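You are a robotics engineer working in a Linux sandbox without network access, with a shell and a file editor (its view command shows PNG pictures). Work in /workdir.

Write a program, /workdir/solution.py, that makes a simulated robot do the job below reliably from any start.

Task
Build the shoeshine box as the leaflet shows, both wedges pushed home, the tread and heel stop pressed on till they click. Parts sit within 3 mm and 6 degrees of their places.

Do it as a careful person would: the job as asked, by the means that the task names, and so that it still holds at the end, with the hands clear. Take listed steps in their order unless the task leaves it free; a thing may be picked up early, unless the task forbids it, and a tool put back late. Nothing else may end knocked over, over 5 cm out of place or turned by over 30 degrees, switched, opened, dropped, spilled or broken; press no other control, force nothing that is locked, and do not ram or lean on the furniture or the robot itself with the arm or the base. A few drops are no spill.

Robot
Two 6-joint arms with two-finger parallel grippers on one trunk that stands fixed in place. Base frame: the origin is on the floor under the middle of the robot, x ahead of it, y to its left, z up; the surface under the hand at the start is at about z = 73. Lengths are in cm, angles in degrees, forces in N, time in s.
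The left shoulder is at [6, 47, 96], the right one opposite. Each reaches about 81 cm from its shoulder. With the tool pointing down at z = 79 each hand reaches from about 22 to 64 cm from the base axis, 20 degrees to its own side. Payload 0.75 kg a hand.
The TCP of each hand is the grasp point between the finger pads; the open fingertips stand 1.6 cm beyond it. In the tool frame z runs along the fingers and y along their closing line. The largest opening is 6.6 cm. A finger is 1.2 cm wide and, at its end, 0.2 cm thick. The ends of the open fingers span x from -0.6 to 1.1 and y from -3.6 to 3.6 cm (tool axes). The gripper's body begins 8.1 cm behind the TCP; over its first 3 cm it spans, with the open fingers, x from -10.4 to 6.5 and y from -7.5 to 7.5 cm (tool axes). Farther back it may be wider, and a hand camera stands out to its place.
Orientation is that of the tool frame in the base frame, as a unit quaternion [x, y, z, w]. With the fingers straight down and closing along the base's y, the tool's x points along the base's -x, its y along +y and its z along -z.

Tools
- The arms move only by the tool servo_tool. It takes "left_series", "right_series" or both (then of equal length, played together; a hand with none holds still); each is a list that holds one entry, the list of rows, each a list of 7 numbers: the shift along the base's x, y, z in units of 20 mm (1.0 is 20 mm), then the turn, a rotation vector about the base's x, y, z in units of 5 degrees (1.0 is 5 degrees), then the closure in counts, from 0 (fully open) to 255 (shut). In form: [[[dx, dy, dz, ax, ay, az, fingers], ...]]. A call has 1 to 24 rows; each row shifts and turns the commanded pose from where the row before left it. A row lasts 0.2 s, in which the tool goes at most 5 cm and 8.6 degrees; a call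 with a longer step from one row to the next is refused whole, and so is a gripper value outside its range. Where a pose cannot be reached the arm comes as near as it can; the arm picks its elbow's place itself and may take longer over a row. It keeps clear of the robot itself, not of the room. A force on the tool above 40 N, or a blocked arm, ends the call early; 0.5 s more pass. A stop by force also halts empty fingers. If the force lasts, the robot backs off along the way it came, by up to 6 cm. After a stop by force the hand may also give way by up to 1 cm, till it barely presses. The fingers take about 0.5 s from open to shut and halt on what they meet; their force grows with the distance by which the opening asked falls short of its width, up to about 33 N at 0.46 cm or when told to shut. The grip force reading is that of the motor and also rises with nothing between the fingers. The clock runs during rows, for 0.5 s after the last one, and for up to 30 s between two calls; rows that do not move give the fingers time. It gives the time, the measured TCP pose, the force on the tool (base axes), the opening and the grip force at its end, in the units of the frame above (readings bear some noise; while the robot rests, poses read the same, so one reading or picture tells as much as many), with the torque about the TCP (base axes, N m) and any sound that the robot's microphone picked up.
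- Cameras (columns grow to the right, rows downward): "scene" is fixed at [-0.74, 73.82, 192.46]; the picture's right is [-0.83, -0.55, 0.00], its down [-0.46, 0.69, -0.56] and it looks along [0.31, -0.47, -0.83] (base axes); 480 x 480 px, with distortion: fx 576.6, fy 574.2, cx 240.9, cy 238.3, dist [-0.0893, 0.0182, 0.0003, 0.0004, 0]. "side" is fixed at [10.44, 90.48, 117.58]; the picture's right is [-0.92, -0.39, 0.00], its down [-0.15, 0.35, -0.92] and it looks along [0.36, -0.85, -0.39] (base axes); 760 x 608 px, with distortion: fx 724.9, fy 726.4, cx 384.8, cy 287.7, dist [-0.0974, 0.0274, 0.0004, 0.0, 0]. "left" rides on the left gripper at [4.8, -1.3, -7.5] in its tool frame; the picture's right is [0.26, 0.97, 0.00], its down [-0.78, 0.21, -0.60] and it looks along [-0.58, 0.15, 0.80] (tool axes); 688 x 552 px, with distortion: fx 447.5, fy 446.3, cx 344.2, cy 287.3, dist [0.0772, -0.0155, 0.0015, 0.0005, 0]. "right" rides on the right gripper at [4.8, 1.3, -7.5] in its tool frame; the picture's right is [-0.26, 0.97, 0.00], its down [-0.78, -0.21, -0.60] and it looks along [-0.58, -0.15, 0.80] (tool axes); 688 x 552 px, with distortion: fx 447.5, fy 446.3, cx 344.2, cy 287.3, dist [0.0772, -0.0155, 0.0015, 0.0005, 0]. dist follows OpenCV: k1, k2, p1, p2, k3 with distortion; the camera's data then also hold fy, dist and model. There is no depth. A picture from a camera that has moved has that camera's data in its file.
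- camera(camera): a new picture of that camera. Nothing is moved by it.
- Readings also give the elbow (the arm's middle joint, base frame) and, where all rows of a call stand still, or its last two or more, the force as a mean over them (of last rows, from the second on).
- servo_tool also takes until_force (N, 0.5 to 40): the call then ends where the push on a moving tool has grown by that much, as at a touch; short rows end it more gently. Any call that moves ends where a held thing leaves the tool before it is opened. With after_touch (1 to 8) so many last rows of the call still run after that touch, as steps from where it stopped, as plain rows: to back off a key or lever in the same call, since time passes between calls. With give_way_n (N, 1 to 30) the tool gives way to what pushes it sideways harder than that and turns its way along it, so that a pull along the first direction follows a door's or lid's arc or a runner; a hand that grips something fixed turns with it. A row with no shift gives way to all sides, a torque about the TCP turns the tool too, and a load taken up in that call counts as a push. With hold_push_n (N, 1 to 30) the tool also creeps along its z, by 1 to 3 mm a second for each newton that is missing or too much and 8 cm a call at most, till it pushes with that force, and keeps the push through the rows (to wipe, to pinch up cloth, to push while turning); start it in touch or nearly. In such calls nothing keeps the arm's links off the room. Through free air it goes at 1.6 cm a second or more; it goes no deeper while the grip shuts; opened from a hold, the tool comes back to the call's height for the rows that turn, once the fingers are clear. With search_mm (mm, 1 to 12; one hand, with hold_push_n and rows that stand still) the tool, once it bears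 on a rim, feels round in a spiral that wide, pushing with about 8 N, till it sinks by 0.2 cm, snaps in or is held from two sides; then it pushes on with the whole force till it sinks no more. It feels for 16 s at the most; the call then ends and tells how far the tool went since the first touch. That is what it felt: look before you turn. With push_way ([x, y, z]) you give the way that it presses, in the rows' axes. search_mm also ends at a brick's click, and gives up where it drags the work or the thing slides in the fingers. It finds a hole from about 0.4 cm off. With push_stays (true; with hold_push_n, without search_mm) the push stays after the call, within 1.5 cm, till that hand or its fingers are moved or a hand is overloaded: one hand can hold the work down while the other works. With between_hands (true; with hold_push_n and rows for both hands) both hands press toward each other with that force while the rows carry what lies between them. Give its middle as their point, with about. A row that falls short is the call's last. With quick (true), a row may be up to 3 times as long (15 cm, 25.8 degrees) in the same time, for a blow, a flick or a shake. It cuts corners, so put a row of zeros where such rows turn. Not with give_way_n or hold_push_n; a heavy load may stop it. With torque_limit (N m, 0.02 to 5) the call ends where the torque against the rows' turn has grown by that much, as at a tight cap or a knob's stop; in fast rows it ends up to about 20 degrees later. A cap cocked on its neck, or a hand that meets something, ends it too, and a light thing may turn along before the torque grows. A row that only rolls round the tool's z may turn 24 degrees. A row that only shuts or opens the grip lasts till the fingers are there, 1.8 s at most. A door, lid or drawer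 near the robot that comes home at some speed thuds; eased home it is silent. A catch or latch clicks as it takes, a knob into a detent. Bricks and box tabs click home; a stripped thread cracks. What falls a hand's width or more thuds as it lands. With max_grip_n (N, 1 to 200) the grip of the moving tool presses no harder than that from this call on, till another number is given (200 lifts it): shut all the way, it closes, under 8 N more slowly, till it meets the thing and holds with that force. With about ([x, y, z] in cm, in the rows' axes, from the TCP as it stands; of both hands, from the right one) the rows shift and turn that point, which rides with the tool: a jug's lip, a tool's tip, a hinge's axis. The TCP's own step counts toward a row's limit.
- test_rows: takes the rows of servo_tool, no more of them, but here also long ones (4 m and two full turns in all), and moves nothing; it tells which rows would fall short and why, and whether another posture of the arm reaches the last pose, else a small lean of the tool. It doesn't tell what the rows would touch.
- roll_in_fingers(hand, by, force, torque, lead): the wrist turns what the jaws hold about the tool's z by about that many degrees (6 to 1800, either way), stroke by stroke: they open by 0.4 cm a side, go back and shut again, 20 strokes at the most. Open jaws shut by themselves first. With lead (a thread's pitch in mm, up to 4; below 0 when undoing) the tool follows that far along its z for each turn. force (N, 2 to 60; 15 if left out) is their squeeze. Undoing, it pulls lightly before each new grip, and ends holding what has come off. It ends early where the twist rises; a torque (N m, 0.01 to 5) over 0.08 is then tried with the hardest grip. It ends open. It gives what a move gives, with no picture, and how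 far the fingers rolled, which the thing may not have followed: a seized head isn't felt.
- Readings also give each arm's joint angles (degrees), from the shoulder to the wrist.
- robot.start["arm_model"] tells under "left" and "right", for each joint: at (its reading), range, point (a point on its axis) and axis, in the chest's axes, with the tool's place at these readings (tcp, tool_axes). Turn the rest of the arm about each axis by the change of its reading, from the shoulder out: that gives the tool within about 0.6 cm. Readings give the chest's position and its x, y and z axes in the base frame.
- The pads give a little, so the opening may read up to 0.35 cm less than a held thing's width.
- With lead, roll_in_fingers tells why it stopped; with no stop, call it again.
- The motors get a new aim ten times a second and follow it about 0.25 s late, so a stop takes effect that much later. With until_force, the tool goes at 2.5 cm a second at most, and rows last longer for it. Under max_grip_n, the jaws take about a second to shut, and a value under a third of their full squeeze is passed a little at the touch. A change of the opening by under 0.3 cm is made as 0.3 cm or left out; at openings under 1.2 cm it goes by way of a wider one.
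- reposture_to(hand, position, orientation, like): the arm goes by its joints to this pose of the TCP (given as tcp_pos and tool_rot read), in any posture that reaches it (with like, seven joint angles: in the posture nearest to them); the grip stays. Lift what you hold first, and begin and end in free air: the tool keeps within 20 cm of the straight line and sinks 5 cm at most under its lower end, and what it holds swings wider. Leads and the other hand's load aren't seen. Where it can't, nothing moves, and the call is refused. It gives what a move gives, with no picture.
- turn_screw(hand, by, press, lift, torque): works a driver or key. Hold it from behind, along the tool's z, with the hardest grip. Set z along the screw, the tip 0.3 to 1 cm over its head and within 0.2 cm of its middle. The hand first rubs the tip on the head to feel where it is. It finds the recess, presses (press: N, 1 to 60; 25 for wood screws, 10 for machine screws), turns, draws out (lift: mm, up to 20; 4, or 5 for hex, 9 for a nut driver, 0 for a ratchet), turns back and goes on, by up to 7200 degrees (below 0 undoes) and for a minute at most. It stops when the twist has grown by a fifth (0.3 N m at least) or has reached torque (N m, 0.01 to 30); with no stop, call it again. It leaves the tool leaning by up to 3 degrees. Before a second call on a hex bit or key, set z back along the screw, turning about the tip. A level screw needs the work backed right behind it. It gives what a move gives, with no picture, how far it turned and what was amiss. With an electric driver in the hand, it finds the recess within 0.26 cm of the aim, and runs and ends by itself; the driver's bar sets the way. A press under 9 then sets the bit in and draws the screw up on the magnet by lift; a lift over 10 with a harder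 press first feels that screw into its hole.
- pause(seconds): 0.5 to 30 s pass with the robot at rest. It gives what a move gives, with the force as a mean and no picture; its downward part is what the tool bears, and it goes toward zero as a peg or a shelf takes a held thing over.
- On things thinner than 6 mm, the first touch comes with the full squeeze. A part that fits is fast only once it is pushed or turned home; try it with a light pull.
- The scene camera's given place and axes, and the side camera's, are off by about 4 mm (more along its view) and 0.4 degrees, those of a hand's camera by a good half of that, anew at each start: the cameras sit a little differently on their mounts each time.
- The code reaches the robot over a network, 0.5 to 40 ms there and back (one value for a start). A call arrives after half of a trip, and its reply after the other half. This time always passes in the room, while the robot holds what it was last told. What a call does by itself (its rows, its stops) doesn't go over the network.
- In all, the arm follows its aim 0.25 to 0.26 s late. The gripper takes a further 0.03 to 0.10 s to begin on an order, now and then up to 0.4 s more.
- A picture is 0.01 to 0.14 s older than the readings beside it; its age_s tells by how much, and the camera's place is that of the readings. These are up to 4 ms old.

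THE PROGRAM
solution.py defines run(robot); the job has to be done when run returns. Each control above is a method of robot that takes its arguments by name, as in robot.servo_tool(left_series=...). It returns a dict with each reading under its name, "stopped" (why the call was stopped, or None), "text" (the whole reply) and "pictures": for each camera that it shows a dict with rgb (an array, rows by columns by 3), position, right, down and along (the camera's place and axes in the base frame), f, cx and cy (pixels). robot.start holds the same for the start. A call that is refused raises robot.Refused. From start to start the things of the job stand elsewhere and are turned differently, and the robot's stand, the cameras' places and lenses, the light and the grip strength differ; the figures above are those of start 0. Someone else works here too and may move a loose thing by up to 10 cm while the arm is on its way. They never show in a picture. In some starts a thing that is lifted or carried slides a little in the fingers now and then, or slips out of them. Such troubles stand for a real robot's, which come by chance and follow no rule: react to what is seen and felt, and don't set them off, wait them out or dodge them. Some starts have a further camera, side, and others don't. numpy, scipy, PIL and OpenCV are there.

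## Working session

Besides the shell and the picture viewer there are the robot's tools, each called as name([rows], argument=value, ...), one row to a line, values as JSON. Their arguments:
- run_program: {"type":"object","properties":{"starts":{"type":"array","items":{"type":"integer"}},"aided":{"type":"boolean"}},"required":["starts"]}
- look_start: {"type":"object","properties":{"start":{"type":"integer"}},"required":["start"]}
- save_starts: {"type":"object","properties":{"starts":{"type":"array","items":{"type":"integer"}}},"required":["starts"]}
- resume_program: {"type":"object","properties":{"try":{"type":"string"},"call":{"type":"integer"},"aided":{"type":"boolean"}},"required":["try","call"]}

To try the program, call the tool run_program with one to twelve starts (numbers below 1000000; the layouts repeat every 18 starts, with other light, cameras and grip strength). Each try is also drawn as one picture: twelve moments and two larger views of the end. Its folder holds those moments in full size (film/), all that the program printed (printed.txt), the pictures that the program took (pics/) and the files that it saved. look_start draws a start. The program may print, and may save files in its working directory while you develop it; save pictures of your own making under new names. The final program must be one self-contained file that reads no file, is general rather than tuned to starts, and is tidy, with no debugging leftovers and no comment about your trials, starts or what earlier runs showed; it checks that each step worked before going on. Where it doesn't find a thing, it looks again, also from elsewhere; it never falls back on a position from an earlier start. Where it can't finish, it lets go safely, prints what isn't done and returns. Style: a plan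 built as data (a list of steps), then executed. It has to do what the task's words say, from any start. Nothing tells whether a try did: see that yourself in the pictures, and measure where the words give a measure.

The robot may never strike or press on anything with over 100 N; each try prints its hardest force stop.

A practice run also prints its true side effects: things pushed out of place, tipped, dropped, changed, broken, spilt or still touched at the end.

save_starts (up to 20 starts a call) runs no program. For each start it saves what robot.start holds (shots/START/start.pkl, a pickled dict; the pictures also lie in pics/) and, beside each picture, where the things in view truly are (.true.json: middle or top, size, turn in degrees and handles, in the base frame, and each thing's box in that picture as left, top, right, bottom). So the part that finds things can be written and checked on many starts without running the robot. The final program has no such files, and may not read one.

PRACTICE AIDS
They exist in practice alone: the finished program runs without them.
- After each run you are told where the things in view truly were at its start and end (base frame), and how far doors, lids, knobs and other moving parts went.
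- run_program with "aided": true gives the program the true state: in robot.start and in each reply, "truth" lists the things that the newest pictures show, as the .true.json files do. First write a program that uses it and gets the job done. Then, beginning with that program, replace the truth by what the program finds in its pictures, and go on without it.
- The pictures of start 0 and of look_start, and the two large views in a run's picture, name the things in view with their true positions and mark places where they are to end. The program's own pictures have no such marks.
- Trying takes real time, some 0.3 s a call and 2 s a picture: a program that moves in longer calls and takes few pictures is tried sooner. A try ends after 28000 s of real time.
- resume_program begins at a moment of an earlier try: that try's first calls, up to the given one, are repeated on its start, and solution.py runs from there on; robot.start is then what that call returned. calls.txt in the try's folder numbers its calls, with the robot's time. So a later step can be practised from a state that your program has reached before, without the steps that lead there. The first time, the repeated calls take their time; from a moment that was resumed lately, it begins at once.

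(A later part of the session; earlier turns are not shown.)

View /tmp/a.png

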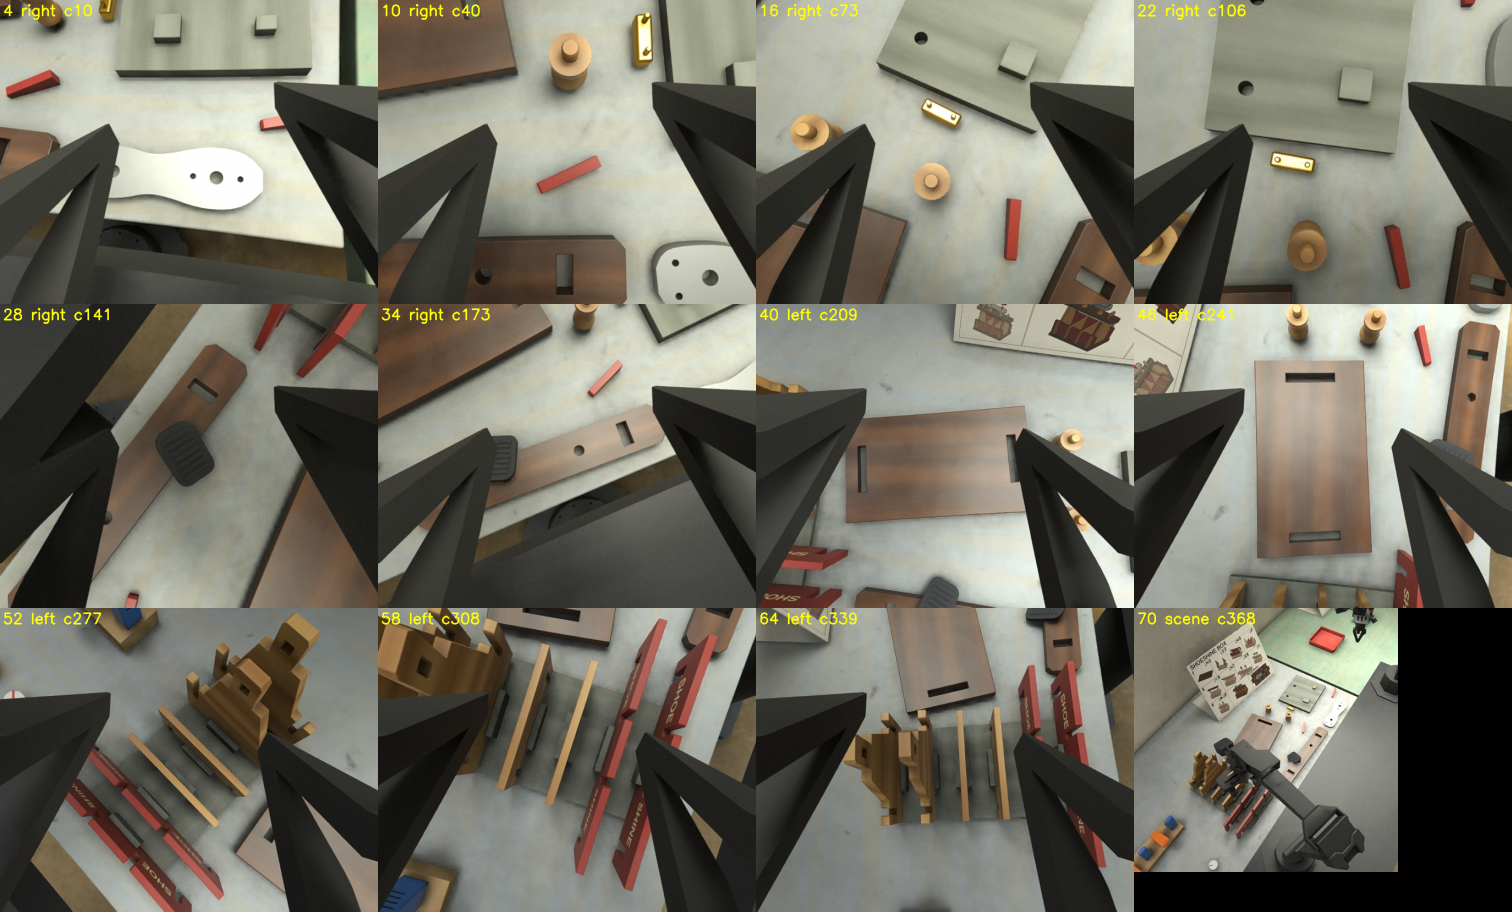

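```bash
cd /workdir; cat > /tmp/lay.py <<'E'
import json,pickle,numpy as np,cv2
ims=[]
col={'box floor':(40,60,110),'red side board':(40,40,200),'divider':(90,160,210),'end board':(40,130,190),'bridge board':(60,90,150),'red wedge':(0,0,255),'pillar':(0,180,255),'brass heel stop':(0,220,220),'rubber tread':(0,0,0),'footrest':(200,120,120)}
for s in range(18):
    T={}
    for c in ('scene','side','left','right'):
        for th in json.load(open(f'shots/{s}/pics/000_{c}.true.json'))['things']: T[(th['name'],tuple(th['centre']))]=th
    im=np.full((215,390,3),255,np.uint8); k=3
    f=lambda x,y:(int((62-y)*k),int((84-x)*k))
    cv2.rectangle(im,f(54,16.5),f(38,-16.5),(0,200,0),1)
    for th in sorted(T.values(),key=lambda t:t['foot_top_z'][1]):
        a=np.radians(th['yaw']); R=np.array([[np.cos(a),-np.sin(a)],[np.sin(a),np.cos(a)]]); P=np.array([[1,1],[1,-1],[-1,-1],[-1,1]])*np.array(th['size'][:2])/2@R.T+th['centre'][:2]
        pts=np.array([f(*p) for p in P])
        if th['name'] in col: cv2.fillPoly(im,[pts],col[th['name']])
        else: cv2.polylines(im,[pts],True,(128,128,128),1)
    cv2.putText(im,str(s),(3,18),0,.6,(0,0,0),2); cv2.rectangle(im,(0,0),(389,214),(0,0,0),1)
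    ims.append(im)
    print(s,[(t['name'][:8],t['tilt'],t['foot_top_z']) for t in T.values() if t['name'] in('brass heel stop','rubber tread')],[(t['name'][:8],t['tilt'],t['foot_top_z']) for t in T.values() if t['name'] not in('brass heel stop','rubber tread','board stand') and (t['tilt']!=0 or t['foot_top_z'][0] not in(73.0,73.8))])
while len(ims)%4: ims.append(ims[0]*0)
cv2.imwrite('/tmp/a.png',np.vstack([np.hstack(ims[k:k+4]) for k in range(0,len(ims),4)]))
E
python3 /tmp/lay.py
```

```text
0 [('brass he', 180, [73.0, 75.2]), ('rubber t', 20, [72.5, 76.5])] []
1 [('brass he', 90, [74.4, 75.8]), ('rubber t', 22, [72.2, 75.7])] []
2 [('brass he', 90, [74.4, 75.8]), ('rubber t', 22, [72.2, 75.7])] []
3 [('brass he', 90, [73.0, 74.4]), ('rubber t', 0, [74.7, 76.3])] []
4 [('brass he', 90, [74.4, 75.8]), ('rubber t', 0, [74.7, 76.3])] []
5 [('brass he', 180, [73.0, 75.2]), ('rubber t', 0, [73.0, 74.6])] []
6 [('brass he', 90, [73.0, 74.4]), ('rubber t', 0, [73.0, 74.6])] []
7 [('brass he', 90, [74.7, 76.1]), ('rubber t', 29, [72.1, 77.2])] []
8 [('brass he', 90, [74.4, 75.8]), ('rubber t', 0, [74.2, 75.8])] [('pillar', 0, [73.3, 78.9])]
9 [('brass he', 90, [74.4, 75.8]), ('rubber t', 0, [73.0, 74.6])] []
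10 [('brass he', 180, [73.0, 75.2]), ('rubber t', 11, [73.4, 76.2])] [('pillar', 0, [73.3, 78.9])]
11 [('brass he', 90, [73.0, 74.4]), ('rubber t', 0, [73.0, 74.6])] []
12 [('brass he', 90, [73.0, 74.4]), ('rubber t', 36, [72.1, 77.2])] []
13 [('brass he', 180, [73.0, 75.2]), ('rubber t', 21, [72.6, 76.8])] []
14 [('brass he', 90, [74.4, 75.8]), ('rubber t', 0, [73.0, 74.6])] []
15 [('brass he', 90, [74.4, 75.8]), ('rubber t', 0, [74.7, 76.3])] []
16 [('brass he', 90, [74.7, 76.1]), ('rubber t', 31, [72.3, 76.2])] [('red wedg', 1, [73.0, 74.6]), ('pillar', 0, [73.3, 78.9])]
17 [('brass he', 90, [73.0, 74.4]), ('rubber t', 14, [72.9, 76.3])] []
```

View /tmp/a.png

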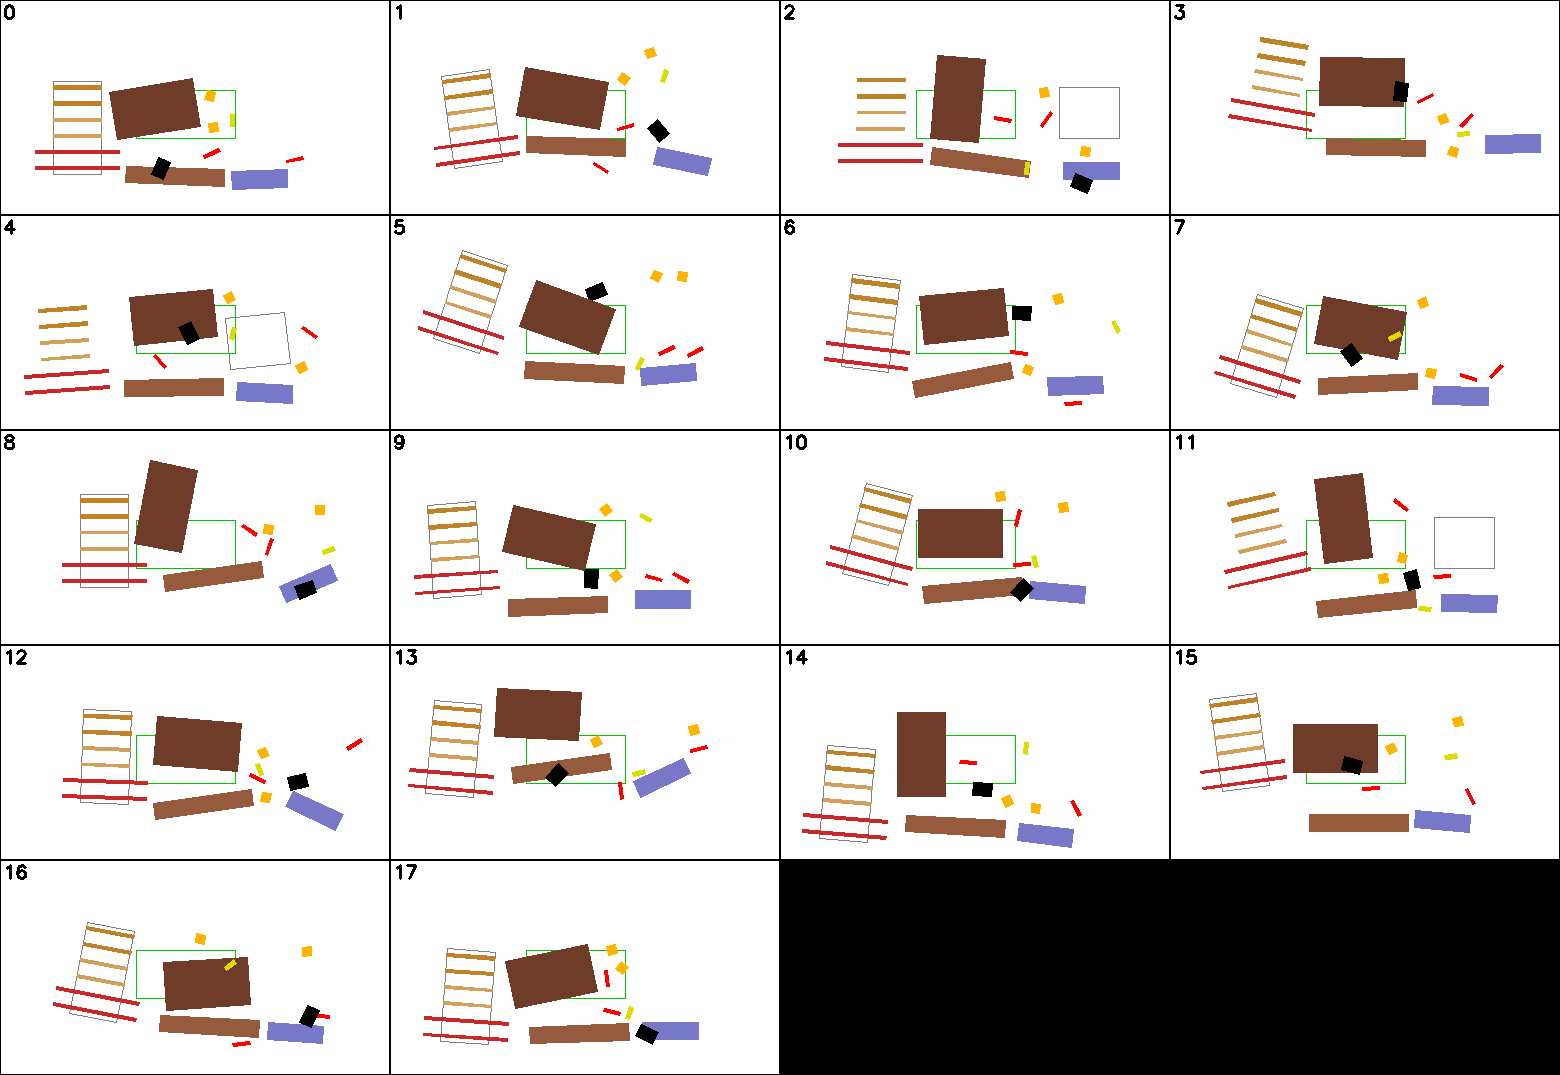

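```bash
cd /workdir; cat solution.py | head -90; head -c 5000 runs/005_start17/out.txt; python3 - <<'E'
import sys; sys.path.insert(0,'/workdir/dev')
from kin import *
L=readlog('/workdir/runs/005_start17/log.pkl')
for n,kw,r in L[30:200]:
    if n=='camera' and kw['camera']=='left':
        print({k:v for k,v in r['pictures']['left'].items() if k!='rgb'}); break
print(L[40][1],L[40][2].keys()); print({k:v for k,v in L[40][2].items() if k.startswith('left')})
E
```

```text
import sys; sys.path.insert(0,'/workdir/dev')
from kin import *
np.set_printoptions(precision=2,suppress=True,linewidth=160)
OFF={'left':np.array([1.32,0,-0.32,-4.76,1.43,-4.25]),'right':np.array([-0.72,-0.3,-0.73,3.05,1.82,-2.19])}
def run(robot):
    sys.stdout=open('out.txt','w',buffering=1)
    robot=Log(robot); m=Simple(robot); rng=np.random.default_rng(0)
    th={}
    for t in robot.start['truth']: th.setdefault(t['name'],[]).append(frame(rz(t['yaw']),t['centre']))
    down=np.diag([-1.,1,-1])
    def go(h,T,joint=False,fix=1,**kw):
        q=ik(h,T)
        if q is None: print('no ik',h,T[:3,3]); return
        G=fk(h,q-OFF[h]); m.cmd[h]=pose(m.r,h)
        m.goq(h,G) if joint else m.go(h,G,**kw)
        for _ in range(fix):
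            m.cmd[h]=pose(m.r,h); m.go(h,G)
    def grip(h,g):
        m.grip[h]=g; m.r=robot.servo_tool(**{h+'_series':[[[0]*6+[g]]*4]}); print('grip',g,m.r[h+'_opening'],m.r[h+'_finger_force'])
    up=lambda T,d:frame(T[:3,:3],T[:3,3]+[0,0,d])
    park={h:frame(rz(20*SIGN[h])@down,[32,-36*SIGN[h],105]) for h in SIGN}
    for h in SIGN: m.go(h,frame(m.cmd[h][:3,:3],[*m.cmd[h][:2,3],105])); m.goq(h,park[h])
    h='right'
    G=frame(rz(90)@ry(-30)@down,[42,0,92]); m.goq(h,G); q0=ik(h,G); print('q0',q0)
    def qnow(): return ik(h,pose(m.r,h))
    def play(qs):
        rows=[]
        for q in qs:
            T=fk(h,q); rows+=m.rows(h,T,4.5,8); m.cmd[h]=T
        m.r=robot.servo_tool(right_series=[rows])
    print('err',qnow()-q0,m.err(h))
    for j in range(6):
        out=[]
        for d in np.r_[0.2:1.3:0.2,1.0:-1.3:-0.2,0]:
            q=q0.copy(); q[j]+=d; play([q]); out.append(qnow()[j]-q0[j])
        print(j,np.array(out))
    for amp,n in ((0.6,6),(1.2,8),(1.2,14)):
        for k in range(6):
            q=q0+rng.normal(0,2,6); play([q,q])
            play([q0,q0]); e=m.err(h)
            play([q0+amp*np.array([.6,.6,.6,1,1,1])*(-1)**i*(1-i/n) for i in range(n)]+[q0]); print('dither',amp,n,e,m.err(h),m.r['right_wrist_force'])
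    for k in range(4):
        m.r=robot.pause(seconds=3); print('pause',m.err(h))
    for k in range(5):
        q=q0+rng.normal(0,2,6); play([q,q]); play([q0,q0]); es=[m.err(h)[:3]]
        for i in range(5):
            m.cmd[h]=pose(m.r,h); m.go(h,G); es.append(m.err(h)[:3])
        print('iter',*es)
    m.cmd[h]=pose(m.r,h)
    for p,az,el,d in (([15,-10,80],150,40,30),([15,-20,80],130,15,32),([12,10,80],130,25,45),([36,36,78],95,25,40)):
        go('right',view('right',p,az,el,d,180),True,0); robot.camera(camera='right')
    go('right',park['right'],True)
    F=th['box floor'][0]; G=F@frame(rz(90)@down,[13.1,0,0.9]); G=G if ik('left',G) is not None and abs(ik('left',G)[5])<100 else G@frame(rz(180))
    print(ik('left',G))
    grip('left',140); go('left',up(G,22),True); go('left',up(G,2.5),fix=3); robot.camera(camera='left'); go('left',G,step=0.5); grip('left',255); robot.camera(camera='left')
    X=inv(F)@G
    for p,a in (([45,2],102),([43,-1],80),([43,-1],60)):
        go('left',frame(rz(a),[*p,F[2,3]])@X,fix=0,step=1,turn=2); r=robot.camera(camera='scene'); print(p,a,m.err('left'),m.r['left_wrist_force'],m.r['left_torque'],m.r['left_opening'],[(t['centre'],t['yaw']) for t in r['truth'] if t['name']=='box floor'])
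    grip('left',140); m.cmd['left']=pose(m.r,'left'); m.go('left',up(m.cmd['left'],22)); go('left',park['left'],True)
    for name,k,z,lift,dz in (('end board',0,91.5,10,-8),('divider',0,79.8,20,-2),('red side board',1,79.8,20,-2))[1:]:
        B=th[name][k]; G=frame(B[:3,:3]@down,[*B[:2,3],z]); grip('left',130)
        go('left',up(G,lift),True); go('left',up(G,4),fix=2); go('left',G); grip('left',255)
        go('left',up(G,lift),fix=0); robot.camera(camera='left')
        S=frame(rz(0)@down,[36,12,102]); go('left',S,True)
        for az,el,d in [(90,10,30),(80,12,30),(105,30,28)]:
            go('right',view('right',[36,12,100],az,el,d,180),True,0); robot.camera(camera='right')
        go('right',park['right'],True)
        if name=='divider':
            go('left',frame(down,[40,5,90]),True); go('left',frame(down,[40,5,81])); grip('left',0); go('left',frame(down,[40,5,100]))
q0 [ 45.78  36.24  67.95  24.88  55.96 -54.67]
err [-0.41  0.22 -0.34  0.72  2.16 -0.05] [-3.1  -4.   -1.3  -0.67  1.92  0.35]
0 [-0.4  -0.13  0.07  0.34  0.43  0.55  0.57  0.34  0.26 -0.05 -0.04 -0.44 -0.48 -0.68 -0.88 -1.13 -1.33 -1.55 -0.56]
1 [0.8  0.86 1.28 1.37 1.39 1.48 1.73 1.74 1.73 1.76 1.78 1.76 1.74 1.73 1.65 1.47 1.41 0.87 0.76]
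2 [-1.06 -0.68 -0.43 -0.24 -0.21 -0.22 -0.07 -0.01 -0.19 -0.12 -0.43 -0.5  -0.86 -1.06 -1.37 -1.6  -1.68 -1.93 -1.24]
3 [ 0.75  0.88  1.44  1.44  1.44  1.93  2.1   2.01  2.01  1.4   1.3   1.3   0.93  0.93  0.52  0.36  0.24 -0.28  0.4 ]
4 [2.26 2.27 3.08 3.13 3.14 3.62 3.65 3.47 3.21 3.03 2.72 2.42 2.31 2.57 1.54 1.52 1.55 1.22 1.88]
5 [-0.43 -0.08 -0.09  0.26  0.16  0.75  0.75  0.75  0.56  0.49  0.01 -0.31 -0.31 -0.87 -0.92 -0.9  -0.9  -1.18 -0.26]
dither 0.6 6 [-2.1  -2.   -2.8  -0.67  2.12  0.23] [-1.3  -2.7  -3.1  -0.83  1.84  0.66] [0.6, 0.6, -0.4]
dither 0.6 6 [  0.5   -4.1  -14.2   -1.26   2.31   0.45] [ -1.6   -2.4  -11.6   -1.34   2.59   0.36] [9.5, 9.1, -3.4]
dither 0.6 6 [-1.6   0.1  -9.8  -0.9   2.11  0.57] [ -2.6   -1.8  -10.3   -1.26   2.54   0.85] [-0.8, -0.7, -3.2]
dither 0.6 6 [ -1.4   -2.3  -14.4   -1.24   2.69   0.3 ] [ -1.2   -2.5  -14.6   -1.24   2.45   0.57] [11.9, 11.1, -2.5]
dither 0.6 6 [  0.1   -2.7  -11.7   -1.16   2.01   0.62] [ -2.7   -2.5  -12.4   -1.42   2.43   0.65] [2.9, 3.7, -4.6]
dither 0.6 6 [-2.5  -2.4  -9.7  -0.93  2.69  0.3 ] [-1.   -3.1  -9.2  -1.    2.17  0.67] [5.9, 5.5, -1.1]
dither 1.2 8 [ -4.6   -2.7  -12.7   -1.24   2.65   0.46] [-1.9  -2.5  -9.2  -0.93  2.09  0.64] [2.7, 2.3, -2.1]
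dither 1.2 8 [ -2.4   -3.5  -12.1   -1.16   2.3    0.2 ] [-3.2  -1.9  -9.6  -1.    2.17  0.67] [-4.2, -3.8, -3.9]
dither 1.2 8 [  0.    -4.5  -20.5   -1.65   2.75   0.4 ] [ -2.4   -2.6  -13.3   -1.26   2.58   0.69] [1.0, 1.7, -6.2]
dither 1.2 8 [ -3.9   -0.6  -16.    -1.08   2.49   0.42] [ -4.    -1.5  -12.4   -1.16   2.48   0.75] [13.5, 13.0, -3.0]
dither 1.2 8 [-3.6  -4.9  -0.7  -0.83  1.6   0.93] [-1.5  -1.5   0.3  -0.16  1.48  0.73] [-3.1, -2.2, 1.3]
dither 1.2 8 [ -1.7   -5.9  -16.3   -1.99   2.73   0.48] [ -1.1   -2.9  -11.    -1.32   2.37   0.55] [13.1, 11.8, -1.0]
dither 1.2 14 [-1.6  -1.9  -3.5  -0.75  1.45  0.56] [-1.8  -1.9  -3.1  -0.59  1.76  0.64] [-9.0, -8.2, -2.8]
dither 1.2 14 [ -2.4   -4.2  -16.7   -2.01   2.59   0.36] [ -1.4   -3.1  -11.7   -1.18   2.15   0.74] [-1.0, -1.3, -4.2]
dither 1.2 14 [ -3.9   -3.2  -14.8   -1.42   2.82   0.42] [-0.5  -2.7  -8.   -1.34  2.04  0.55] [-5.9, -5.8, -4.9]
dither 1.2 14 [  1.4   -3.5  -14.8   -1.65   2.55   0.51] [ -0.3   -1.7  -10.9   -1.26   2.27   0.61] [1.2, 2.6, -4.0]
dither 1.2 14 [ 0.   -1.1  -7.3  -0.9   1.72  0.8 ] [-1.1  -2.5  -9.8  -1.16  2.13  0.82] [2.5, 3.1, -2.5]
dither 1.2 14 [ 0.5  -2.6   0.6  -0.49  1.59  0.34] [-1.7  -1.7  -3.3  -0.75  1.8   0.48] [-9.9, -9.6, -2.9]
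pause [-1.1  -1.3  -2.3  -0.75  1.8   0.48]
pause [-0.8  -1.1  -1.9  -0.75  1.8   0.48]
pause [-0.7  -0.7  -1.7  -0.59  1.8   0.48]
pause [-0.6  -0.6  -1.5  -0.51  1.72  0.46]
iter [-0.4  1.8 -1.7] [ -0.4  -1.3 -11. ] [ 1.3 -1.2 -0.9] [ 0.8 -1.1 -0.7] [-1.5 -0.3 -0.5] [-1.9  0.2  0. ]
iter [-0.6 -3.   8.2] [0.5 1.  5.7] [0.3 1.1 2.7] [ 0.4  0.9 -0.4] [-0.7  1.2 -1.2] [-0.2  0.5 -1.5]
iter [  1.3  -3.3 -13.7] [-1.   0.1 -5.6] [0.  1.6 2.1] [0.6 1.8 5. ] [-0.2  0.2  0.6] [-0.1 -0.4  0.2]
iter [1.1 0.5 2. ] [-1.9 -1.1  1.4] [-1.5 -1.4  1.6] [1.1 0.1 2.5] [ 1.2 -0.1  2.4] [ 0.6 -0.7  1.6]
iter [ -2.2  -2.5 -17.8] [1.4 1.1 0.6] [1.6 1.4 5.1] [-0.5  1.8  2.9] [-2.   1.2  0.7] [-1.8 -0.9  1.4]
stopped stopped in row 11 (right hand): the force on the tool passed its limit at 42 N (the readings are from after the stop); the commanded pose is now the measured one
[35.36 38.55 96.01 -0.   45.44 47.36]
grip 140 2.99 0.1
stopped stopped in row 1 (left hand): the force on the tool passed its limit at 40 N (the readings are from after the stop); the commanded pose is now the measured one
grip 255 1.84 28.0
[45, 2] 102 [ 9.61  9.94  6.86  0.05 -0.65  0.75] [-9.5, 14.0, 12.4] [-0.25, -0.23, -0.01] 1.84 [([46.2, 2.7, 73.8], 103.0)]
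[43, -1] 80 [4.82 4.61 2.8  0.01 0.34 3.72] [-13.9, 16.7, 16.8] [-0.03, -0.16, 0.39] 1.89 [([45.1, -0.9, 73.8], 87.0)]
[43, -1] 60 [-5.58 -9.27  2.63 -0.58  0.2   0.58] [-13.8, 15.7, 19.0] [0.25, 0.22, 0.65] 1.98 [([44.0, -2.9, 73.8], 67.0)]
grip 140 2.9 0.0
grip 130 3.27 0.1
grip 255 0.81 28.0
grip 0 6.6 0.0
grip 130 3.2 0.0
grip 255 0.83 27.8
{'right_series': [[[0.0039939004381999155, 0.004104842117040874, 0.10268705366065944, 0.02866903723636331, -0.027894198392136672, 5.400562338760116e-16, 0]]]} dict_keys(['stopped', 'clock', 'left_tcp_pos', 'left_tool_rot', 'left_wrist_force', 'left_torque', 'left_opening', 'left_finger_force', 'left_joint angles', 'left_elbow', 'right_tcp_pos', 'right_tool_rot', 'right_wrist_force', 'right_torque', 'right_opening', 'right_finger_force', 'right_joint angles', 'right_elbow', "right joints allow a turn about the tool's z of", 'chest position', 'chest axes', 'truth', 'pictures'])
{'left_tcp_pos': [32.02, 35.74, 105.28], 'left_tool_rot': [0.174, 0.985, -0.003, -0.002], 'left_wrist_force': [1.6, -0.7, -0.2], 'left_torque': [-0.01, -0.1, -0.01], 'left_opening': 6.6, 'left_finger_force': 0.1, 'left_joint angles': [23.1, -14.1, 0.0, 106.6, 0.4, 87.7, 3.0], 'left_elbow': [4.61, 47.61, 126.5]}
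```

```bash
cd /workdir; cat > /tmp/id1.py <<'E'
import sys; sys.path.insert(0,'/workdir/dev')
from kin import *
np.set_printoptions(precision=2,suppress=True,linewidth=190)
def tauof(h,q,r):
    T,P,A=fk(h,q,True); F=np.array(r[h+'_wrist_force']); M=np.array(r[h+'_torque'])
    tw=np.array([A[j]@(np.cross((T[:3,3]-P[j])/100,F)+M) for j in range(6)])
    ms=[(0.8,(P[1]+P[2])/2,1),(0.55,(P[2]+P[3])/2,2),(0.9,apply(T,[0.5,0,-11]),5)]
    tg=np.array([sum(np.cross((c-P[j])/100,[0,0,-9.81*m])@A[j] for m,c,l in ms if l>=j) for j in range(6)])
    return tw,tg
run=sys.argv[1]; h=sys.argv[2]
L=readlog(f'/workdir/runs/{run}/log.pkl'); cmd=pose(L[0][2],h)
for i,(n,kw,r) in enumerate(L):
    if n=='camera' and h in r['pictures'] and i<40: print({k:v for k,v in r['pictures'][h].items() if k!='rgb'})
    if n=='servo_tool' and h+'_series' in kw:
        rows=kw[h+'_series'][0]
        for w in rows: cmd=frame(rot(np.radians(5*np.array(w[3:6])))@cmd[:3,:3],cmd[:3,3]+2*np.array(w[:3]))
        q=ik(h,pose(r,h)); qc=ik(h,cmd)
        if q is None or qc is None: print(i,'noik'); cmd=pose(r,h); continue
        tw,tg=tauof(h,q,r)
        if int(sys.argv[3])<=i<int(sys.argv[4]): print(i,len(rows),'e',q-qc,'tw',tw,'tg',tg,r['stopped'] and 'STOP',[k[:25] for k in r if 'reach' in k])
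        if r['stopped'] or any('reach' in k for k in r): cmd=pose(r,h)
E
python3 /tmp/id1.py 003_start0 right 0 75
```

```text
3 4 e [-0.05  0.31 -0.73  0.05  0.32  0.08] tw [ 0.04  2.08  4.78  0.1   3.81 -0.01] tg [ 0.    7.17  3.33 -0.04 -0.03  0.  ] None []
4 22 e [-0.63  0.76 -1.74  1.06  1.73 -0.44] tw [ 0.01 -0.05 -2.82 -0.05 -1.36  0.04] tg [ 0.    2.13  3.4  -0.01 -0.05 -0.  ] None []
5 2 e [-1.07  0.33 -0.7   1.18  1.02 -0.74] tw [-0.02  0.6   2.21 -0.15  0.56  0.04] tg [ 0.    2.1   3.38 -0.01 -0.05 -0.  ] None []
6 24 e [-0.85 -0.41 -2.46  2.84  2.13 -3.27] tw [ 0.13 -0.81 -1.57 -0.37  0.09  0.07] tg [ 0.    2.03  3.11  0.5  -0.16  0.01] None []
7 13 e [-0.07 -0.83 -2.12  3.96  2.11 -4.2 ] tw [ 0.37 -0.56 -1.57 -0.38  0.01  0.06] tg [ 0.    1.73  2.74  0.44 -0.3  -0.  ] None []
8 7 e [-0.33 -2.24 -1.82  5.28  1.16 -6.32] tw [ 0.01 -1.06 -1.34 -0.35  0.68  0.08] tg [ 0.    2.07  2.14  0.33 -0.46 -0.  ] None []
9 1 e [-0.36 -2.27 -1.77  5.2   1.1  -6.37] tw [ 0.06 -0.93 -1.56 -0.39  0.51  0.08] tg [ 0.    2.07  2.14  0.33 -0.46 -0.  ] None []
{'position': array([ 19.63, -27.98,  97.39]), 'right': array([ 0.2 , -0.97, -0.1 ]), 'down': array([-0.96, -0.17, -0.24]), 'along': array([ 0.22,  0.14, -0.97]), 'f': 447.5, 'cx': 344.2, 'cy': 287.3, 'fy': 446.3, 'dist': array([ 0.08, -0.02,  0.  ,  0.  ,  0.  ]), 'model': 'radial', 'age_s': 0.03}
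11 2 e [ 0.14 -0.39 -1.36  3.66  1.91 -4.28] tw [-0.4   1.28  2.01  0.59 -0.3  -0.03] tg [ 0.    1.71  2.68  0.43 -0.32 -0.01] None []
12 8 e [-0.37 -0.81 -0.74  1.54  1.54 -2.58] tw [-1.44  0.28  2.76  0.57  1.19 -0.07] tg [ 0.    3.38  2.13  0.41 -0.47 -0.01] None []
13 4 e [-0.56 -1.32 -1.38  2.18  1.74 -3.31] tw [-0.15 -0.78 -0.46 -0.37  0.7   0.01] tg [ 0.    3.67  1.75  0.34 -0.52 -0.01] None []
14 1 e [-0.54 -1.31 -1.33  2.17  1.72 -3.24] tw [ 0.2  -0.85 -0.43 -0.39  0.64 -0.03] tg [ 0.    3.67  1.75  0.34 -0.52 -0.01] None []
{'position': array([ 17.76, -23.14,  95.45]), 'right': array([-0.25, -0.97, -0.06]), 'down': array([-0.93,  0.26, -0.24]), 'along': array([ 0.25, -0.01, -0.97]), 'f': 447.5, 'cx': 344.2, 'cy': 287.3, 'fy': 446.3, 'dist': array([ 0.08, -0.02,  0.  ,  0.  ,  0.  ]), 'model': 'radial', 'age_s': 0.046}
16 2 e [-0.81 -0.05 -0.98  1.61  1.5  -2.93] tw [-0.21  1.67  1.4   0.65 -0.95 -0.02] tg [ 0.    3.43  2.11  0.41 -0.47 -0.01] None []
17 15 e [-0.45 -0.22 -0.75  0.26  1.48 -1.12] tw [-0.9  -0.37  2.61  0.29  1.33  0.04] tg [ 0.    6.08  2.26  0.31 -0.65 -0.01] None []
18 3 e [-0.42 -0.28 -1.55  0.38  2.   -1.15] tw [ 0.15 -1.27 -0.62 -0.54  0.8   0.05] tg [ 0.    6.23  2.11  0.29 -0.67 -0.01] None []
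19 1 e [-0.38 -0.35 -1.31  0.34  1.72 -1.16] tw [ 0.39 -1.18 -0.94 -0.49  0.6   0.02] tg [ 0.    6.22  2.1   0.29 -0.67 -0.01] None []
{'position': array([ 16.45, -13.66,  97.09]), 'right': array([-0.94, -0.32, -0.12]), 'down': array([-0.23,  0.86, -0.46]), 'along': array([ 0.25, -0.4 , -0.88]), 'f': 447.5, 'cx': 344.2, 'cy': 287.3, 'fy': 446.3, 'dist': array([ 0.08, -0.02,  0.  ,  0.  ,  0.  ]), 'model': 'radial', 'age_s': 0.035}
21 2 e [-0.52  1.07 -0.54  0.66  1.16 -0.81] tw [ 0.48  1.71 -0.26  0.64 -1.6   0.  ] tg [ 0.    6.12  2.21  0.3  -0.66 -0.01] None []
22 9 e [-0.41  1.11 -1.32  0.58  1.77 -0.48] tw [ 0.39  0.56 -2.67 -0.36 -1.72  0.01] tg [ 0.    5.84  2.36  0.16 -0.6  -0.01] None []
23 3 e [-0.46 -0.51 -1.04  0.62  1.61 -0.69] tw [ 0.26 -1.17 -0.83 -0.27  0.55  0.01] tg [ 0.    5.9   2.22  0.15 -0.59 -0.  ] None []
24 1 e [-0.47 -0.48 -1.01  0.61  1.54 -0.68] tw [ 0.13 -1.28 -0.75 -0.3   0.68 -0.03] tg [ 0.    5.9   2.22  0.15 -0.59 -0.  ] None []
{'position': array([ 25.92, -21.2 ,  96.19]), 'right': array([-0.94,  0.32, -0.08]), 'down': array([ 0.33,  0.93, -0.17]), 'along': array([ 0.02, -0.19, -0.98]), 'f': 447.5, 'cx': 344.2, 'cy': 287.3, 'fy': 446.3, 'dist': array([ 0.08, -0.02,  0.  ,  0.  ,  0.  ]), 'model': 'radial', 'age_s': 0.018}
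26 2 e [-0.41  1.15 -0.64  0.78  1.44 -0.19] tw [ 0.13  1.77  0.45  0.44 -1.28 -0.  ] tg [ 0.    5.82  2.33  0.16 -0.6  -0.01] None []
27 8 e [-0.32 -0.38 -0.14  0.63  0.73  0.1 ] tw [ 0.3   0.07  3.02 -0.09  1.47  0.03] tg [ 0.    7.03  2.36 -0.03 -0.71 -0.01] None []
28 1 e [-0.28 -0.34 -0.17  0.88  0.81  0.27] tw [-0.05  0.16  3.1  -0.33  1.52  0.08] tg [ 0.    7.03  2.36 -0.03 -0.72 -0.01] None []
{'position': array([ 31.75, -17.57,  96.87]), 'right': array([-0.68,  0.73, -0.03]), 'down': array([ 0.67,  0.61, -0.41]), 'along': array([-0.29, -0.3 , -0.91]), 'f': 447.5, 'cx': 344.2, 'cy': 287.3, 'fy': 446.3, 'dist': array([ 0.08, -0.02,  0.  ,  0.  ,  0.  ]), 'model': 'radial', 'age_s': 0.03}
30 24 e [ 0.85 -1.86 -0.73 -1.16 -0.22  3.38] tw [-1.22  0.34 -2.06  0.48 -1.21 -0.08] tg [ 0.    1.86  2.68 -0.51 -0.38 -0.01] None []
31 4 e [ 2.19 -2.97 -0.91 -2.02 -1.66  5.63] tw [-1.31 -0.23 -2.63  0.64 -1.07 -0.14] tg [ 0.    0.89  2.82 -0.47 -0.35 -0.  ] None []
32 8 e [  2.14 -10.3   -1.77  -7.23  -1.46  15.09] tw [-0.17 -0.83 -1.45  0.39  0.47 -0.06] tg [ 0.    1.15  2.38 -0.39 -0.48 -0.  ] None ['right hand out of reach, ']
33 1 e [ 0.    0.02 -0.01 -0.06  0.01 -0.05] tw [ 0.04 -0.88 -1.33  0.37  0.65 -0.07] tg [ 0.    1.15  2.38 -0.39 -0.48 -0.  ] None []
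{'position': array([ 22.94, -34.48,  99.26]), 'right': array([ 0.89, -0.43, -0.16]), 'down': array([-0.46, -0.82, -0.34]), 'along': array([ 0.02,  0.37, -0.93]), 'f': 447.5, 'cx': 344.2, 'cy': 287.3, 'fy': 446.3, 'dist': array([ 0.08, -0.02,  0.  ,  0.  ,  0.  ]), 'model': 'radial', 'age_s': 0.025}
35 2 e [-0.45  0.56  1.08  0.3   0.03 -0.78] tw [ 0.21  0.84  1.62 -0.48 -0.34  0.05] tg [ 0.    0.74  2.99 -0.5  -0.3  -0.  ] None []
36 24 e [-0.21  0.07  0.89  0.44  0.35  0.1 ] tw [0.22 0.59 3.31 0.11 2.11 0.1 ] tg [ 0.    3.62  2.72 -0.05 -0.08 -0.  ] None []
37 19 e [-0.03  0.34  0.9  -0.19 -0.04  0.78] tw [-1.63 -0.04  3.02  0.59  1.91  0.07] tg [ 0.    6.2   3.13  0.42 -0.06 -0.01] None []
38 3 e [ 0.02  0.38 -0.38  0.22  0.63  0.01] tw [ 0.63 -2.07 -1.9  -0.35 -0.18  0.08] tg [ 0.    6.36  2.96  0.39 -0.11 -0.01] None []
39 1 e [ 0.02  0.37 -0.3   0.11  0.55  0.  ] tw [ 0.29 -2.17 -1.68 -0.38  0.09  0.05] tg [ 0.    6.36  2.96  0.39 -0.11 -0.01] None []
41 2 e [ 0.07  1.82  0.88 -0.47  0.    0.81] tw [ 0.13  3.48  2.08  0.66 -0.45 -0.03] tg [ 0.    6.25  3.06  0.41 -0.08 -0.01] None []
42 6 e [ 0.11  1.74 -0.18  0.15  0.43  0.39] tw [ 1.42  1.24 -2.81 -0.37 -1.77  0.11] tg [ 0.    5.46  3.06  0.37 -0.09 -0.01] None []
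43 5 e [ 0.05  0.35 -0.17  0.21  0.45  0.21] tw [ 0.28 -2.08 -2.02 -0.4   0.11  0.09] tg [ 0.    5.55  2.85  0.34 -0.17 -0.01] None []
44 1 e [ 0.07  0.38 -0.04 -0.2   0.39  0.51] tw [ 0.13 -2.47 -2.18 -0.42  0.24  0.13] tg [ 0.    5.55  2.85  0.34 -0.18 -0.01] None []
46 2 e [-0.01  1.58  0.87 -0.46 -0.08  0.74] tw [ 0.28  3.4   2.56  0.64 -0.43 -0.1 ] tg [ 0.    5.41  3.03  0.36 -0.1  -0.01] None []
47 17 e [-0.12  0.58  0.68 -0.07  0.15 -0.3 ] tw [-2.21  0.53  3.73  0.4   2.92  0.05] tg [ 0.    7.41  3.04  0.51 -0.3  -0.01] None []
48 3 e [-0.04  0.34 -0.12  0.07  0.23 -0.3 ] tw [ 0.39 -1.89 -1.44 -0.68 -0.03 -0.05] tg [ 0.    7.48  2.95  0.49 -0.32 -0.01] None []
49 1 e [-0.05  0.43 -0.19  0.08  0.33 -0.34] tw [ 0.47 -1.7  -1.28 -0.62  0.06 -0.02] tg [ 0.    7.49  2.95  0.49 -0.32 -0.01] None []
51 2 e [-0.08  2.23  0.43  0.27 -0.04 -0.06] tw [-0.03  3.26  1.24  0.89 -1.03 -0.03] tg [ 0.    7.47  3.    0.5  -0.32 -0.01] None []
52 24 e [-0.14  1.88  0.1  -0.16  0.1  -0.28] tw [-1.1   0.03 -4.35  0.11 -3.35 -0.03] tg [ 0.    7.12  2.88 -0.24 -0.34 -0.01] None []
53 8 e [-0.05  1.94 -0.09 -0.48  0.13 -0.32] tw [-2.29  0.44 -3.78  0.15 -3.27 -0.03] tg [ 0.    7.11  2.93 -0.45 -0.32 -0.01] None []
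54 3 e [-0.05  0.34 -0.17 -0.32  0.53 -0.01] tw [ 0.12 -1.94 -1.36  0.54  0.2   0.03] tg [ 0.    7.13  2.84 -0.44 -0.33 -0.01] None []
55 1 e [-0.11  0.36 -0.1  -0.21  0.35  0.05] tw [-0.55 -2.37 -1.5   0.36  0.34 -0.04] tg [ 0.    7.13  2.84 -0.44 -0.33 -0.01] None []
57 2 e [-0.12  2.    0.82 -0.02 -0.17 -0.29] tw [-0.02  2.69  0.95 -0.61 -0.95 -0.02] tg [ 0.    7.09  2.9  -0.45 -0.33 -0.01] None []
58 13 e [-0.28  1.48  0.26  0.14  0.2  -0.62] tw [-1.33  1.   -3.    0.36 -2.05 -0.14] tg [ 0.    5.73  3.13 -0.42 -0.07 -0.01] None []
59 4 e [-0.24  0.14  0.06  0.1   0.35 -0.08] tw [ 0.1  -1.9  -1.69  0.4   0.17 -0.08] tg [ 0.    5.81  2.96 -0.39 -0.12 -0.01] None []
60 1 e [-0.28  0.33  0.08  0.22  0.4  -0.26] tw [ 0.16 -1.07  0.2   0.16  0.76  0.1 ] tg [ 0.    5.82  2.95 -0.39 -0.13 -0.01] None []
62 2 e [-0.17  1.67  0.71  0.15 -0.23 -0.23] tw [-0.19  3.77  2.5  -0.74 -0.39  0.05] tg [ 0.    5.72  3.1  -0.41 -0.07 -0.01] None []
63 24 e [-0.07  0.3   0.47  0.04  0.49  0.42] tw [-0.08  0.95  3.83 -0.05  1.97  0.11] tg [ 0.    5.89  3.1  -0.06  0.07 -0.  ] None []
64 24 e [-0.06  0.2   0.82  0.22  0.37  0.56] tw [-1.35  0.27  2.68  0.4   2.    0.06] tg [ 0.    6.41  3.36  0.41  0.05 -0.  ] None []
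65 2 e [-0.03  0.24  0.75  0.35  0.47  0.22] tw [-1.56  0.25  3.56  0.8   2.46  0.14] tg [ 0.    6.46  3.39  0.43  0.04 -0.01] None []
66 3 e [ 0.05  0.26 -0.37  0.54  0.78 -0.23] tw [ 0.19 -1.91 -1.83 -0.34 -0.18  0.1 ] tg [ 0.    6.6   3.25  0.41 -0.01 -0.01] None []
67 1 e [ 0.06  0.32 -0.29  0.44  0.76 -0.22] tw [ 0.62 -2.52 -2.33 -0.42 -0.3   0.09] tg [ 0.    6.6   3.24  0.41 -0.01 -0.01] None []
69 2 e [ 0.06  1.75  0.77 -0.15  0.22  0.33] tw [-0.01  3.72  2.35  0.7  -0.23 -0.03] tg [ 0.    6.53  3.34  0.43  0.02 -0.01] None []
70 16 e [-0.1   0.54  0.41 -0.13  0.3  -0.44] tw [-2.82  0.75  3.81  0.19  3.7   0.04] tg [ 0.    7.98  3.15  0.52 -0.26 -0.01] None []
71 3 e [-0.07  0.83 -1.1  -0.04  0.92 -0.45] tw [ 0.15 -2.24 -1.68 -0.85 -0.24  0.02] tg [ 0.    8.04  3.1   0.51 -0.28 -0.01] None []
72 1 e [-0.07  0.94 -1.23 -0.04  1.04 -0.49] tw [ 0.28 -2.05 -1.38 -0.7  -0.02 -0.  ] tg [ 0.    8.04  3.1   0.51 -0.28 -0.01] None []
74 2 e [-0.08  2.83 -0.12  0.29  0.36  0.04] tw [ 0.3   3.24  0.94  0.89 -1.21 -0.01] tg [ 0.    8.05  3.12  0.51 -0.28 -0.01] None []
131 noik
135 noik
```

```bash
cd /workdir; cat > /tmp/id2.py <<'E'
import sys; sys.path.insert(0,'/workdir/dev')
from kin import *
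import kin
from scipy.optimize import least_squares
np.set_printoptions(precision=4,suppress=True,linewidth=190)
L=readlog('/workdir/runs/003_start0/log.pkl')
print(L[0][2]['arm_model']['right'])
for n,kw,r in L:
    if n=='camera' and 'right' in r['pictures']: print({k:v for k,v in r['pictures']['right'].items() if k!='rgb'}); break
for s in range(18):
    d=pickle.load(open(f'shots/{s}/start.pkl','rb')); print(s,d['chest position'],d['chest axes'][0],d['arm_model']['left']['point'][1],d['left_tcp_pos'],d['right_tcp_pos'])
R=[r for n,kw,r in L if n=='servo_tool']
for h in SIGN:
    RR=[r for r,p in zip(R[1:],R) if r[h+'_tcp_pos']!=p[h+'_tcp_pos']]
    def res(x):
        kin.L1,kin.L2,kin.L3,kin.A0=x[:4]; kin.SH[h]=x[4:7]; out=[]
        for r in RR:
            T,P,A=fk(h,joints(r,h),True); out.append(np.r_[T[:3,3]-r[h+'_tcp_pos'],P[2]-r[h+'_elbow']])
        return np.array(out).ravel()
    f=least_squares(res,np.r_[30.585,30,20,11.23,kin.SH[h]]); print(h,len(RR),f.x,f.fun.reshape(-1,6).std(0))
    E=np.array([r[h+'_elbow'] for r in RR]); f=least_squares(lambda x:np.linalg.norm(E-x[:3],axis=1)-x[3],[6,-47*SIGN[h],96,30]); print(f.x,f.fun.std())
E
python3 /tmp/id2.py
```

```text
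{'at': [63.0, 31.12, 0.0, 67.3, -0.01, 82.6, 62.68], 'range': [[-175.0, 175.0], [-104.0, 70.0], [0.0, 0.0], [2.0, 178.0], [-175.0, 175.0], [-105.0, 126.0], [-175.0, 175.0]], 'point': [[6.0, -47.0, -4.81], [6.0, -47.0, 0.0], [6.0, -47.0, 0.0], [15.35, -28.64, 22.61], [24.34, -11.02, 19.68], [28.83, -2.2, 18.21], [28.74, -2.37, 7.74]], 'axis': [[0.0, 0.0, 1.0], [-0.891, 0.454, 0.0], [0.0, 0.0, 0.0], [-0.891, 0.454, 0.0], [0.4491, 0.8814, -0.1464], [-0.891, 0.454, -0.0001], [-0.008, -0.0158, -0.9998]], 'slides': [False, False, False, False, False, False, False], 'tcp': [28.68, -2.52, -1.76], 'tool_axes': [[-1.0, -0.0048, 0.0072], [-0.0049, 0.9999, -0.0158], [-0.0072, -0.0158, -0.9998]]}
{'position': array([ 19.63, -27.98,  97.39]), 'right': array([ 0.2012, -0.9745, -0.0987]), 'down': array([-0.9553, -0.1729, -0.2399]), 'along': array([ 0.2168,  0.1426, -0.9658]), 'f': 447.5, 'cx': 344.2, 'cy': 287.3, 'fy': 446.3, 'dist': array([ 0.0772, -0.0155,  0.0015,  0.0005,  0.    ]), 'model': 'radial', 'age_s': 0.03}
0 [-0.01, 0.01, 95.99] [1.0, 0.0, 0.0] [6.0, 47.0, 0.0] [33.16, 25.48, 104.25] [28.67, -2.5, 94.24]
1 [0.0, 0.02, 95.99] [1.0, 0.0, 0.0] [6.0, 47.0, 0.0] [36.76, 19.68, 96.52] [33.76, -10.18, 102.44]
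2 [-0.01, -0.0, 95.99] [1.0, 0.0, 0.0] [6.0, 47.0, 0.0] [33.68, 10.57, 102.19] [40.42, -24.64, 100.15]
3 [0.04, -0.01, 95.99] [1.0, 0.0, 0.0] [6.0, 47.0, 0.0] [27.69, 8.09, 104.83] [25.94, -12.75, 107.17]
4 [0.01, -0.0, 96.0] [1.0, 0.0, 0.0] [6.0, 47.0, 0.0] [37.22, 27.22, 104.33] [34.3, -7.98, 98.12]
5 [-0.02, -0.01, 95.99] [1.0, 0.0, 0.0] [6.0, 47.0, 0.0] [30.91, 17.13, 105.37] [26.99, -10.22, 106.34]
6 [-0.01, -0.0, 96.01] [1.0, 0.0, 0.0] [6.0, 47.0, 0.0] [38.13, 16.85, 98.44] [31.56, -15.83, 104.26]
7 [-0.0, 0.0, 95.98] [1.0, 0.0, 0.0] [6.0, 47.0, 0.0] [38.11, 16.8, 98.68] [36.36, -20.35, 96.83]
8 [0.0, -0.01, 96.0] [1.0, 0.0, 0.0] [6.0, 47.0, 0.0] [32.0, 15.09, 106.25] [31.97, -14.94, 102.64]
9 [-0.01, -0.0, 95.99] [1.0, 0.0, 0.0] [6.0, 47.0, 0.0] [35.23, 22.42, 103.07] [27.92, -6.93, 94.44]
10 [-0.01, 0.0, 96.0] [1.0, 0.0, 0.0] [6.0, 47.0, 0.0] [43.74, 25.29, 99.23] [32.01, -14.87, 100.94]
11 [-0.02, 0.0, 96.01] [1.0, 0.0, 0.0] [6.0, 47.0, 0.0] [35.91, 21.31, 104.98] [38.03, -16.96, 96.74]
12 [-0.01, 0.0, 96.0] [1.0, 0.0, 0.0] [6.0, 47.0, 0.0] [38.63, 15.6, 96.9] [35.5, -21.91, 105.63]
13 [-0.01, -0.0, 96.0] [1.0, 0.0, 0.0] [6.0, 47.0, 0.0] [40.23, 23.52, 97.99] [32.86, -12.8, 104.13]
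14 [0.01, -0.0, 96.02] [1.0, 0.0, 0.0] [6.0, 47.0, 0.0] [45.7, 34.36, 102.09] [28.77, -1.88, 101.06]
15 [0.0, 0.0, 96.02] [1.0, 0.0, 0.0] [6.0, 47.0, 0.0] [36.74, 28.78, 100.58] [33.95, -9.46, 100.41]
16 [0.01, 0.0, 96.0] [1.0, 0.0, 0.0] [6.0, 47.0, 0.0] [31.93, 15.19, 104.99] [33.38, -11.28, 105.21]
17 [-0.01, -0.01, 96.0] [1.0, 0.0, 0.0] [6.0, 47.0, 0.0] [39.07, 23.72, 96.67] [34.56, -6.89, 98.97]
left 161 [30.5885 30.0036 19.9727 11.2293  5.9974 47.006  95.9965] [0.0207 0.0215 0.0278 0.0311 0.0311 0.0281]
[ 6.0013 46.9851 96.0089 30.5765] 0.027140899562117633
right 194 [ 30.5824  30.0007  19.9723  11.2269   6.0022 -46.997   95.9982] [0.0253 0.0218 0.0309 0.0311 0.0316 0.0337]
[  5.9994 -47.0007  95.9658  30.6101] 0.03275385995763404
```

```bash
cd /workdir; sed -i 's/L1,L2,L3,A0=30.585,30.0,20.0,11.23/L1,L2,L3,A0=30.585,30.0,19.972,11.228/' dev/kin.py; cat > solution.py <<'E'
import sys; sys.path.insert(0,'/workdir/dev')
from kin import *
np.set_printoptions(precision=2,suppress=True,linewidth=200)
def run(robot):
    sys.stdout=open('out.txt','w',buffering=1)
    robot=Log(robot); m=Simple(robot); rng=np.random.default_rng(0)
    down=np.diag([-1.,1,-1])
    park={h:frame(rz(20*SIGN[h])@down,[32,-36*SIGN[h],105]) for h in SIGN}
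    def anchor(h,T):
        m.r=robot.reposture_to(hand=h,position=[float(v) for v in T[:3,3]],orientation=[float(v) for v in Rot.from_matrix(T[:3,:3]).as_quat()]); m.cmd[h]=T
        print('anchor',m.r['clock'],m.err(h),m.r['text'][:200])
    for h in SIGN: m.go(h,frame(m.cmd[h][:3,:3],[*m.cmd[h][:2,3],105])); m.goq(h,park[h]); print(m.err(h)); anchor(h,park[h])
    h='right'
    G=frame(rz(90)@ry(-40)@down,[45,0,92]); m.goq(h,G); q0=ik(h,G); print('q0',q0)
    def qnow(): return ik(h,pose(m.r,h))
    def play(qs):
        rows=[]
        for q in qs:
            T=fk(h,q); rows+=m.rows(h,T,4.5,8); m.cmd[h]=T
        m.r=robot.servo_tool(right_series=[rows])
    print('err',qnow()-q0,m.err(h))
    for k in range(3): m.r=robot.pause(seconds=3); print('pause',qnow()-q0)
    for j in range(5):
        ds=np.r_[0.2:1.3:0.2,1.0:-1.3:-0.2,-1.0:0.1:0.2]*(2 if j==1 else 1)
        out=[]
        for d in ds:
            q=q0.copy(); q[j]+=d; play([q+[0,0,0,0,0,2],q]); out.append(qnow()-q0)
        print('ramp',j,ds); print(np.array(out).T)
    for j in range(5):
        for s in (1,-1):
            q=q0.copy(); q[j]+=4*s; play([q,q]); play([q0+[0,0,0,0,0,2],q0]); out=[qnow()[j]-q0[j]]
            for t in (.5,.5,1,2,4,8): m.r=robot.pause(seconds=t); out.append(qnow()[j]-q0[j])
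            print('creep',j,s,np.array(out))
    for ax in range(3):
        out=[]
        for k in range(14):
            T=m.cmd[h].copy(); T[ax,3]+=0.03+(0.5 if k==0 else 0); m.go(h,T); out.append(pose(m.r,h)[ax,3]-G[ax,3])
        print('tiny',ax,np.array(out)*10); play([q0])
E
```

```text
(no output)
```

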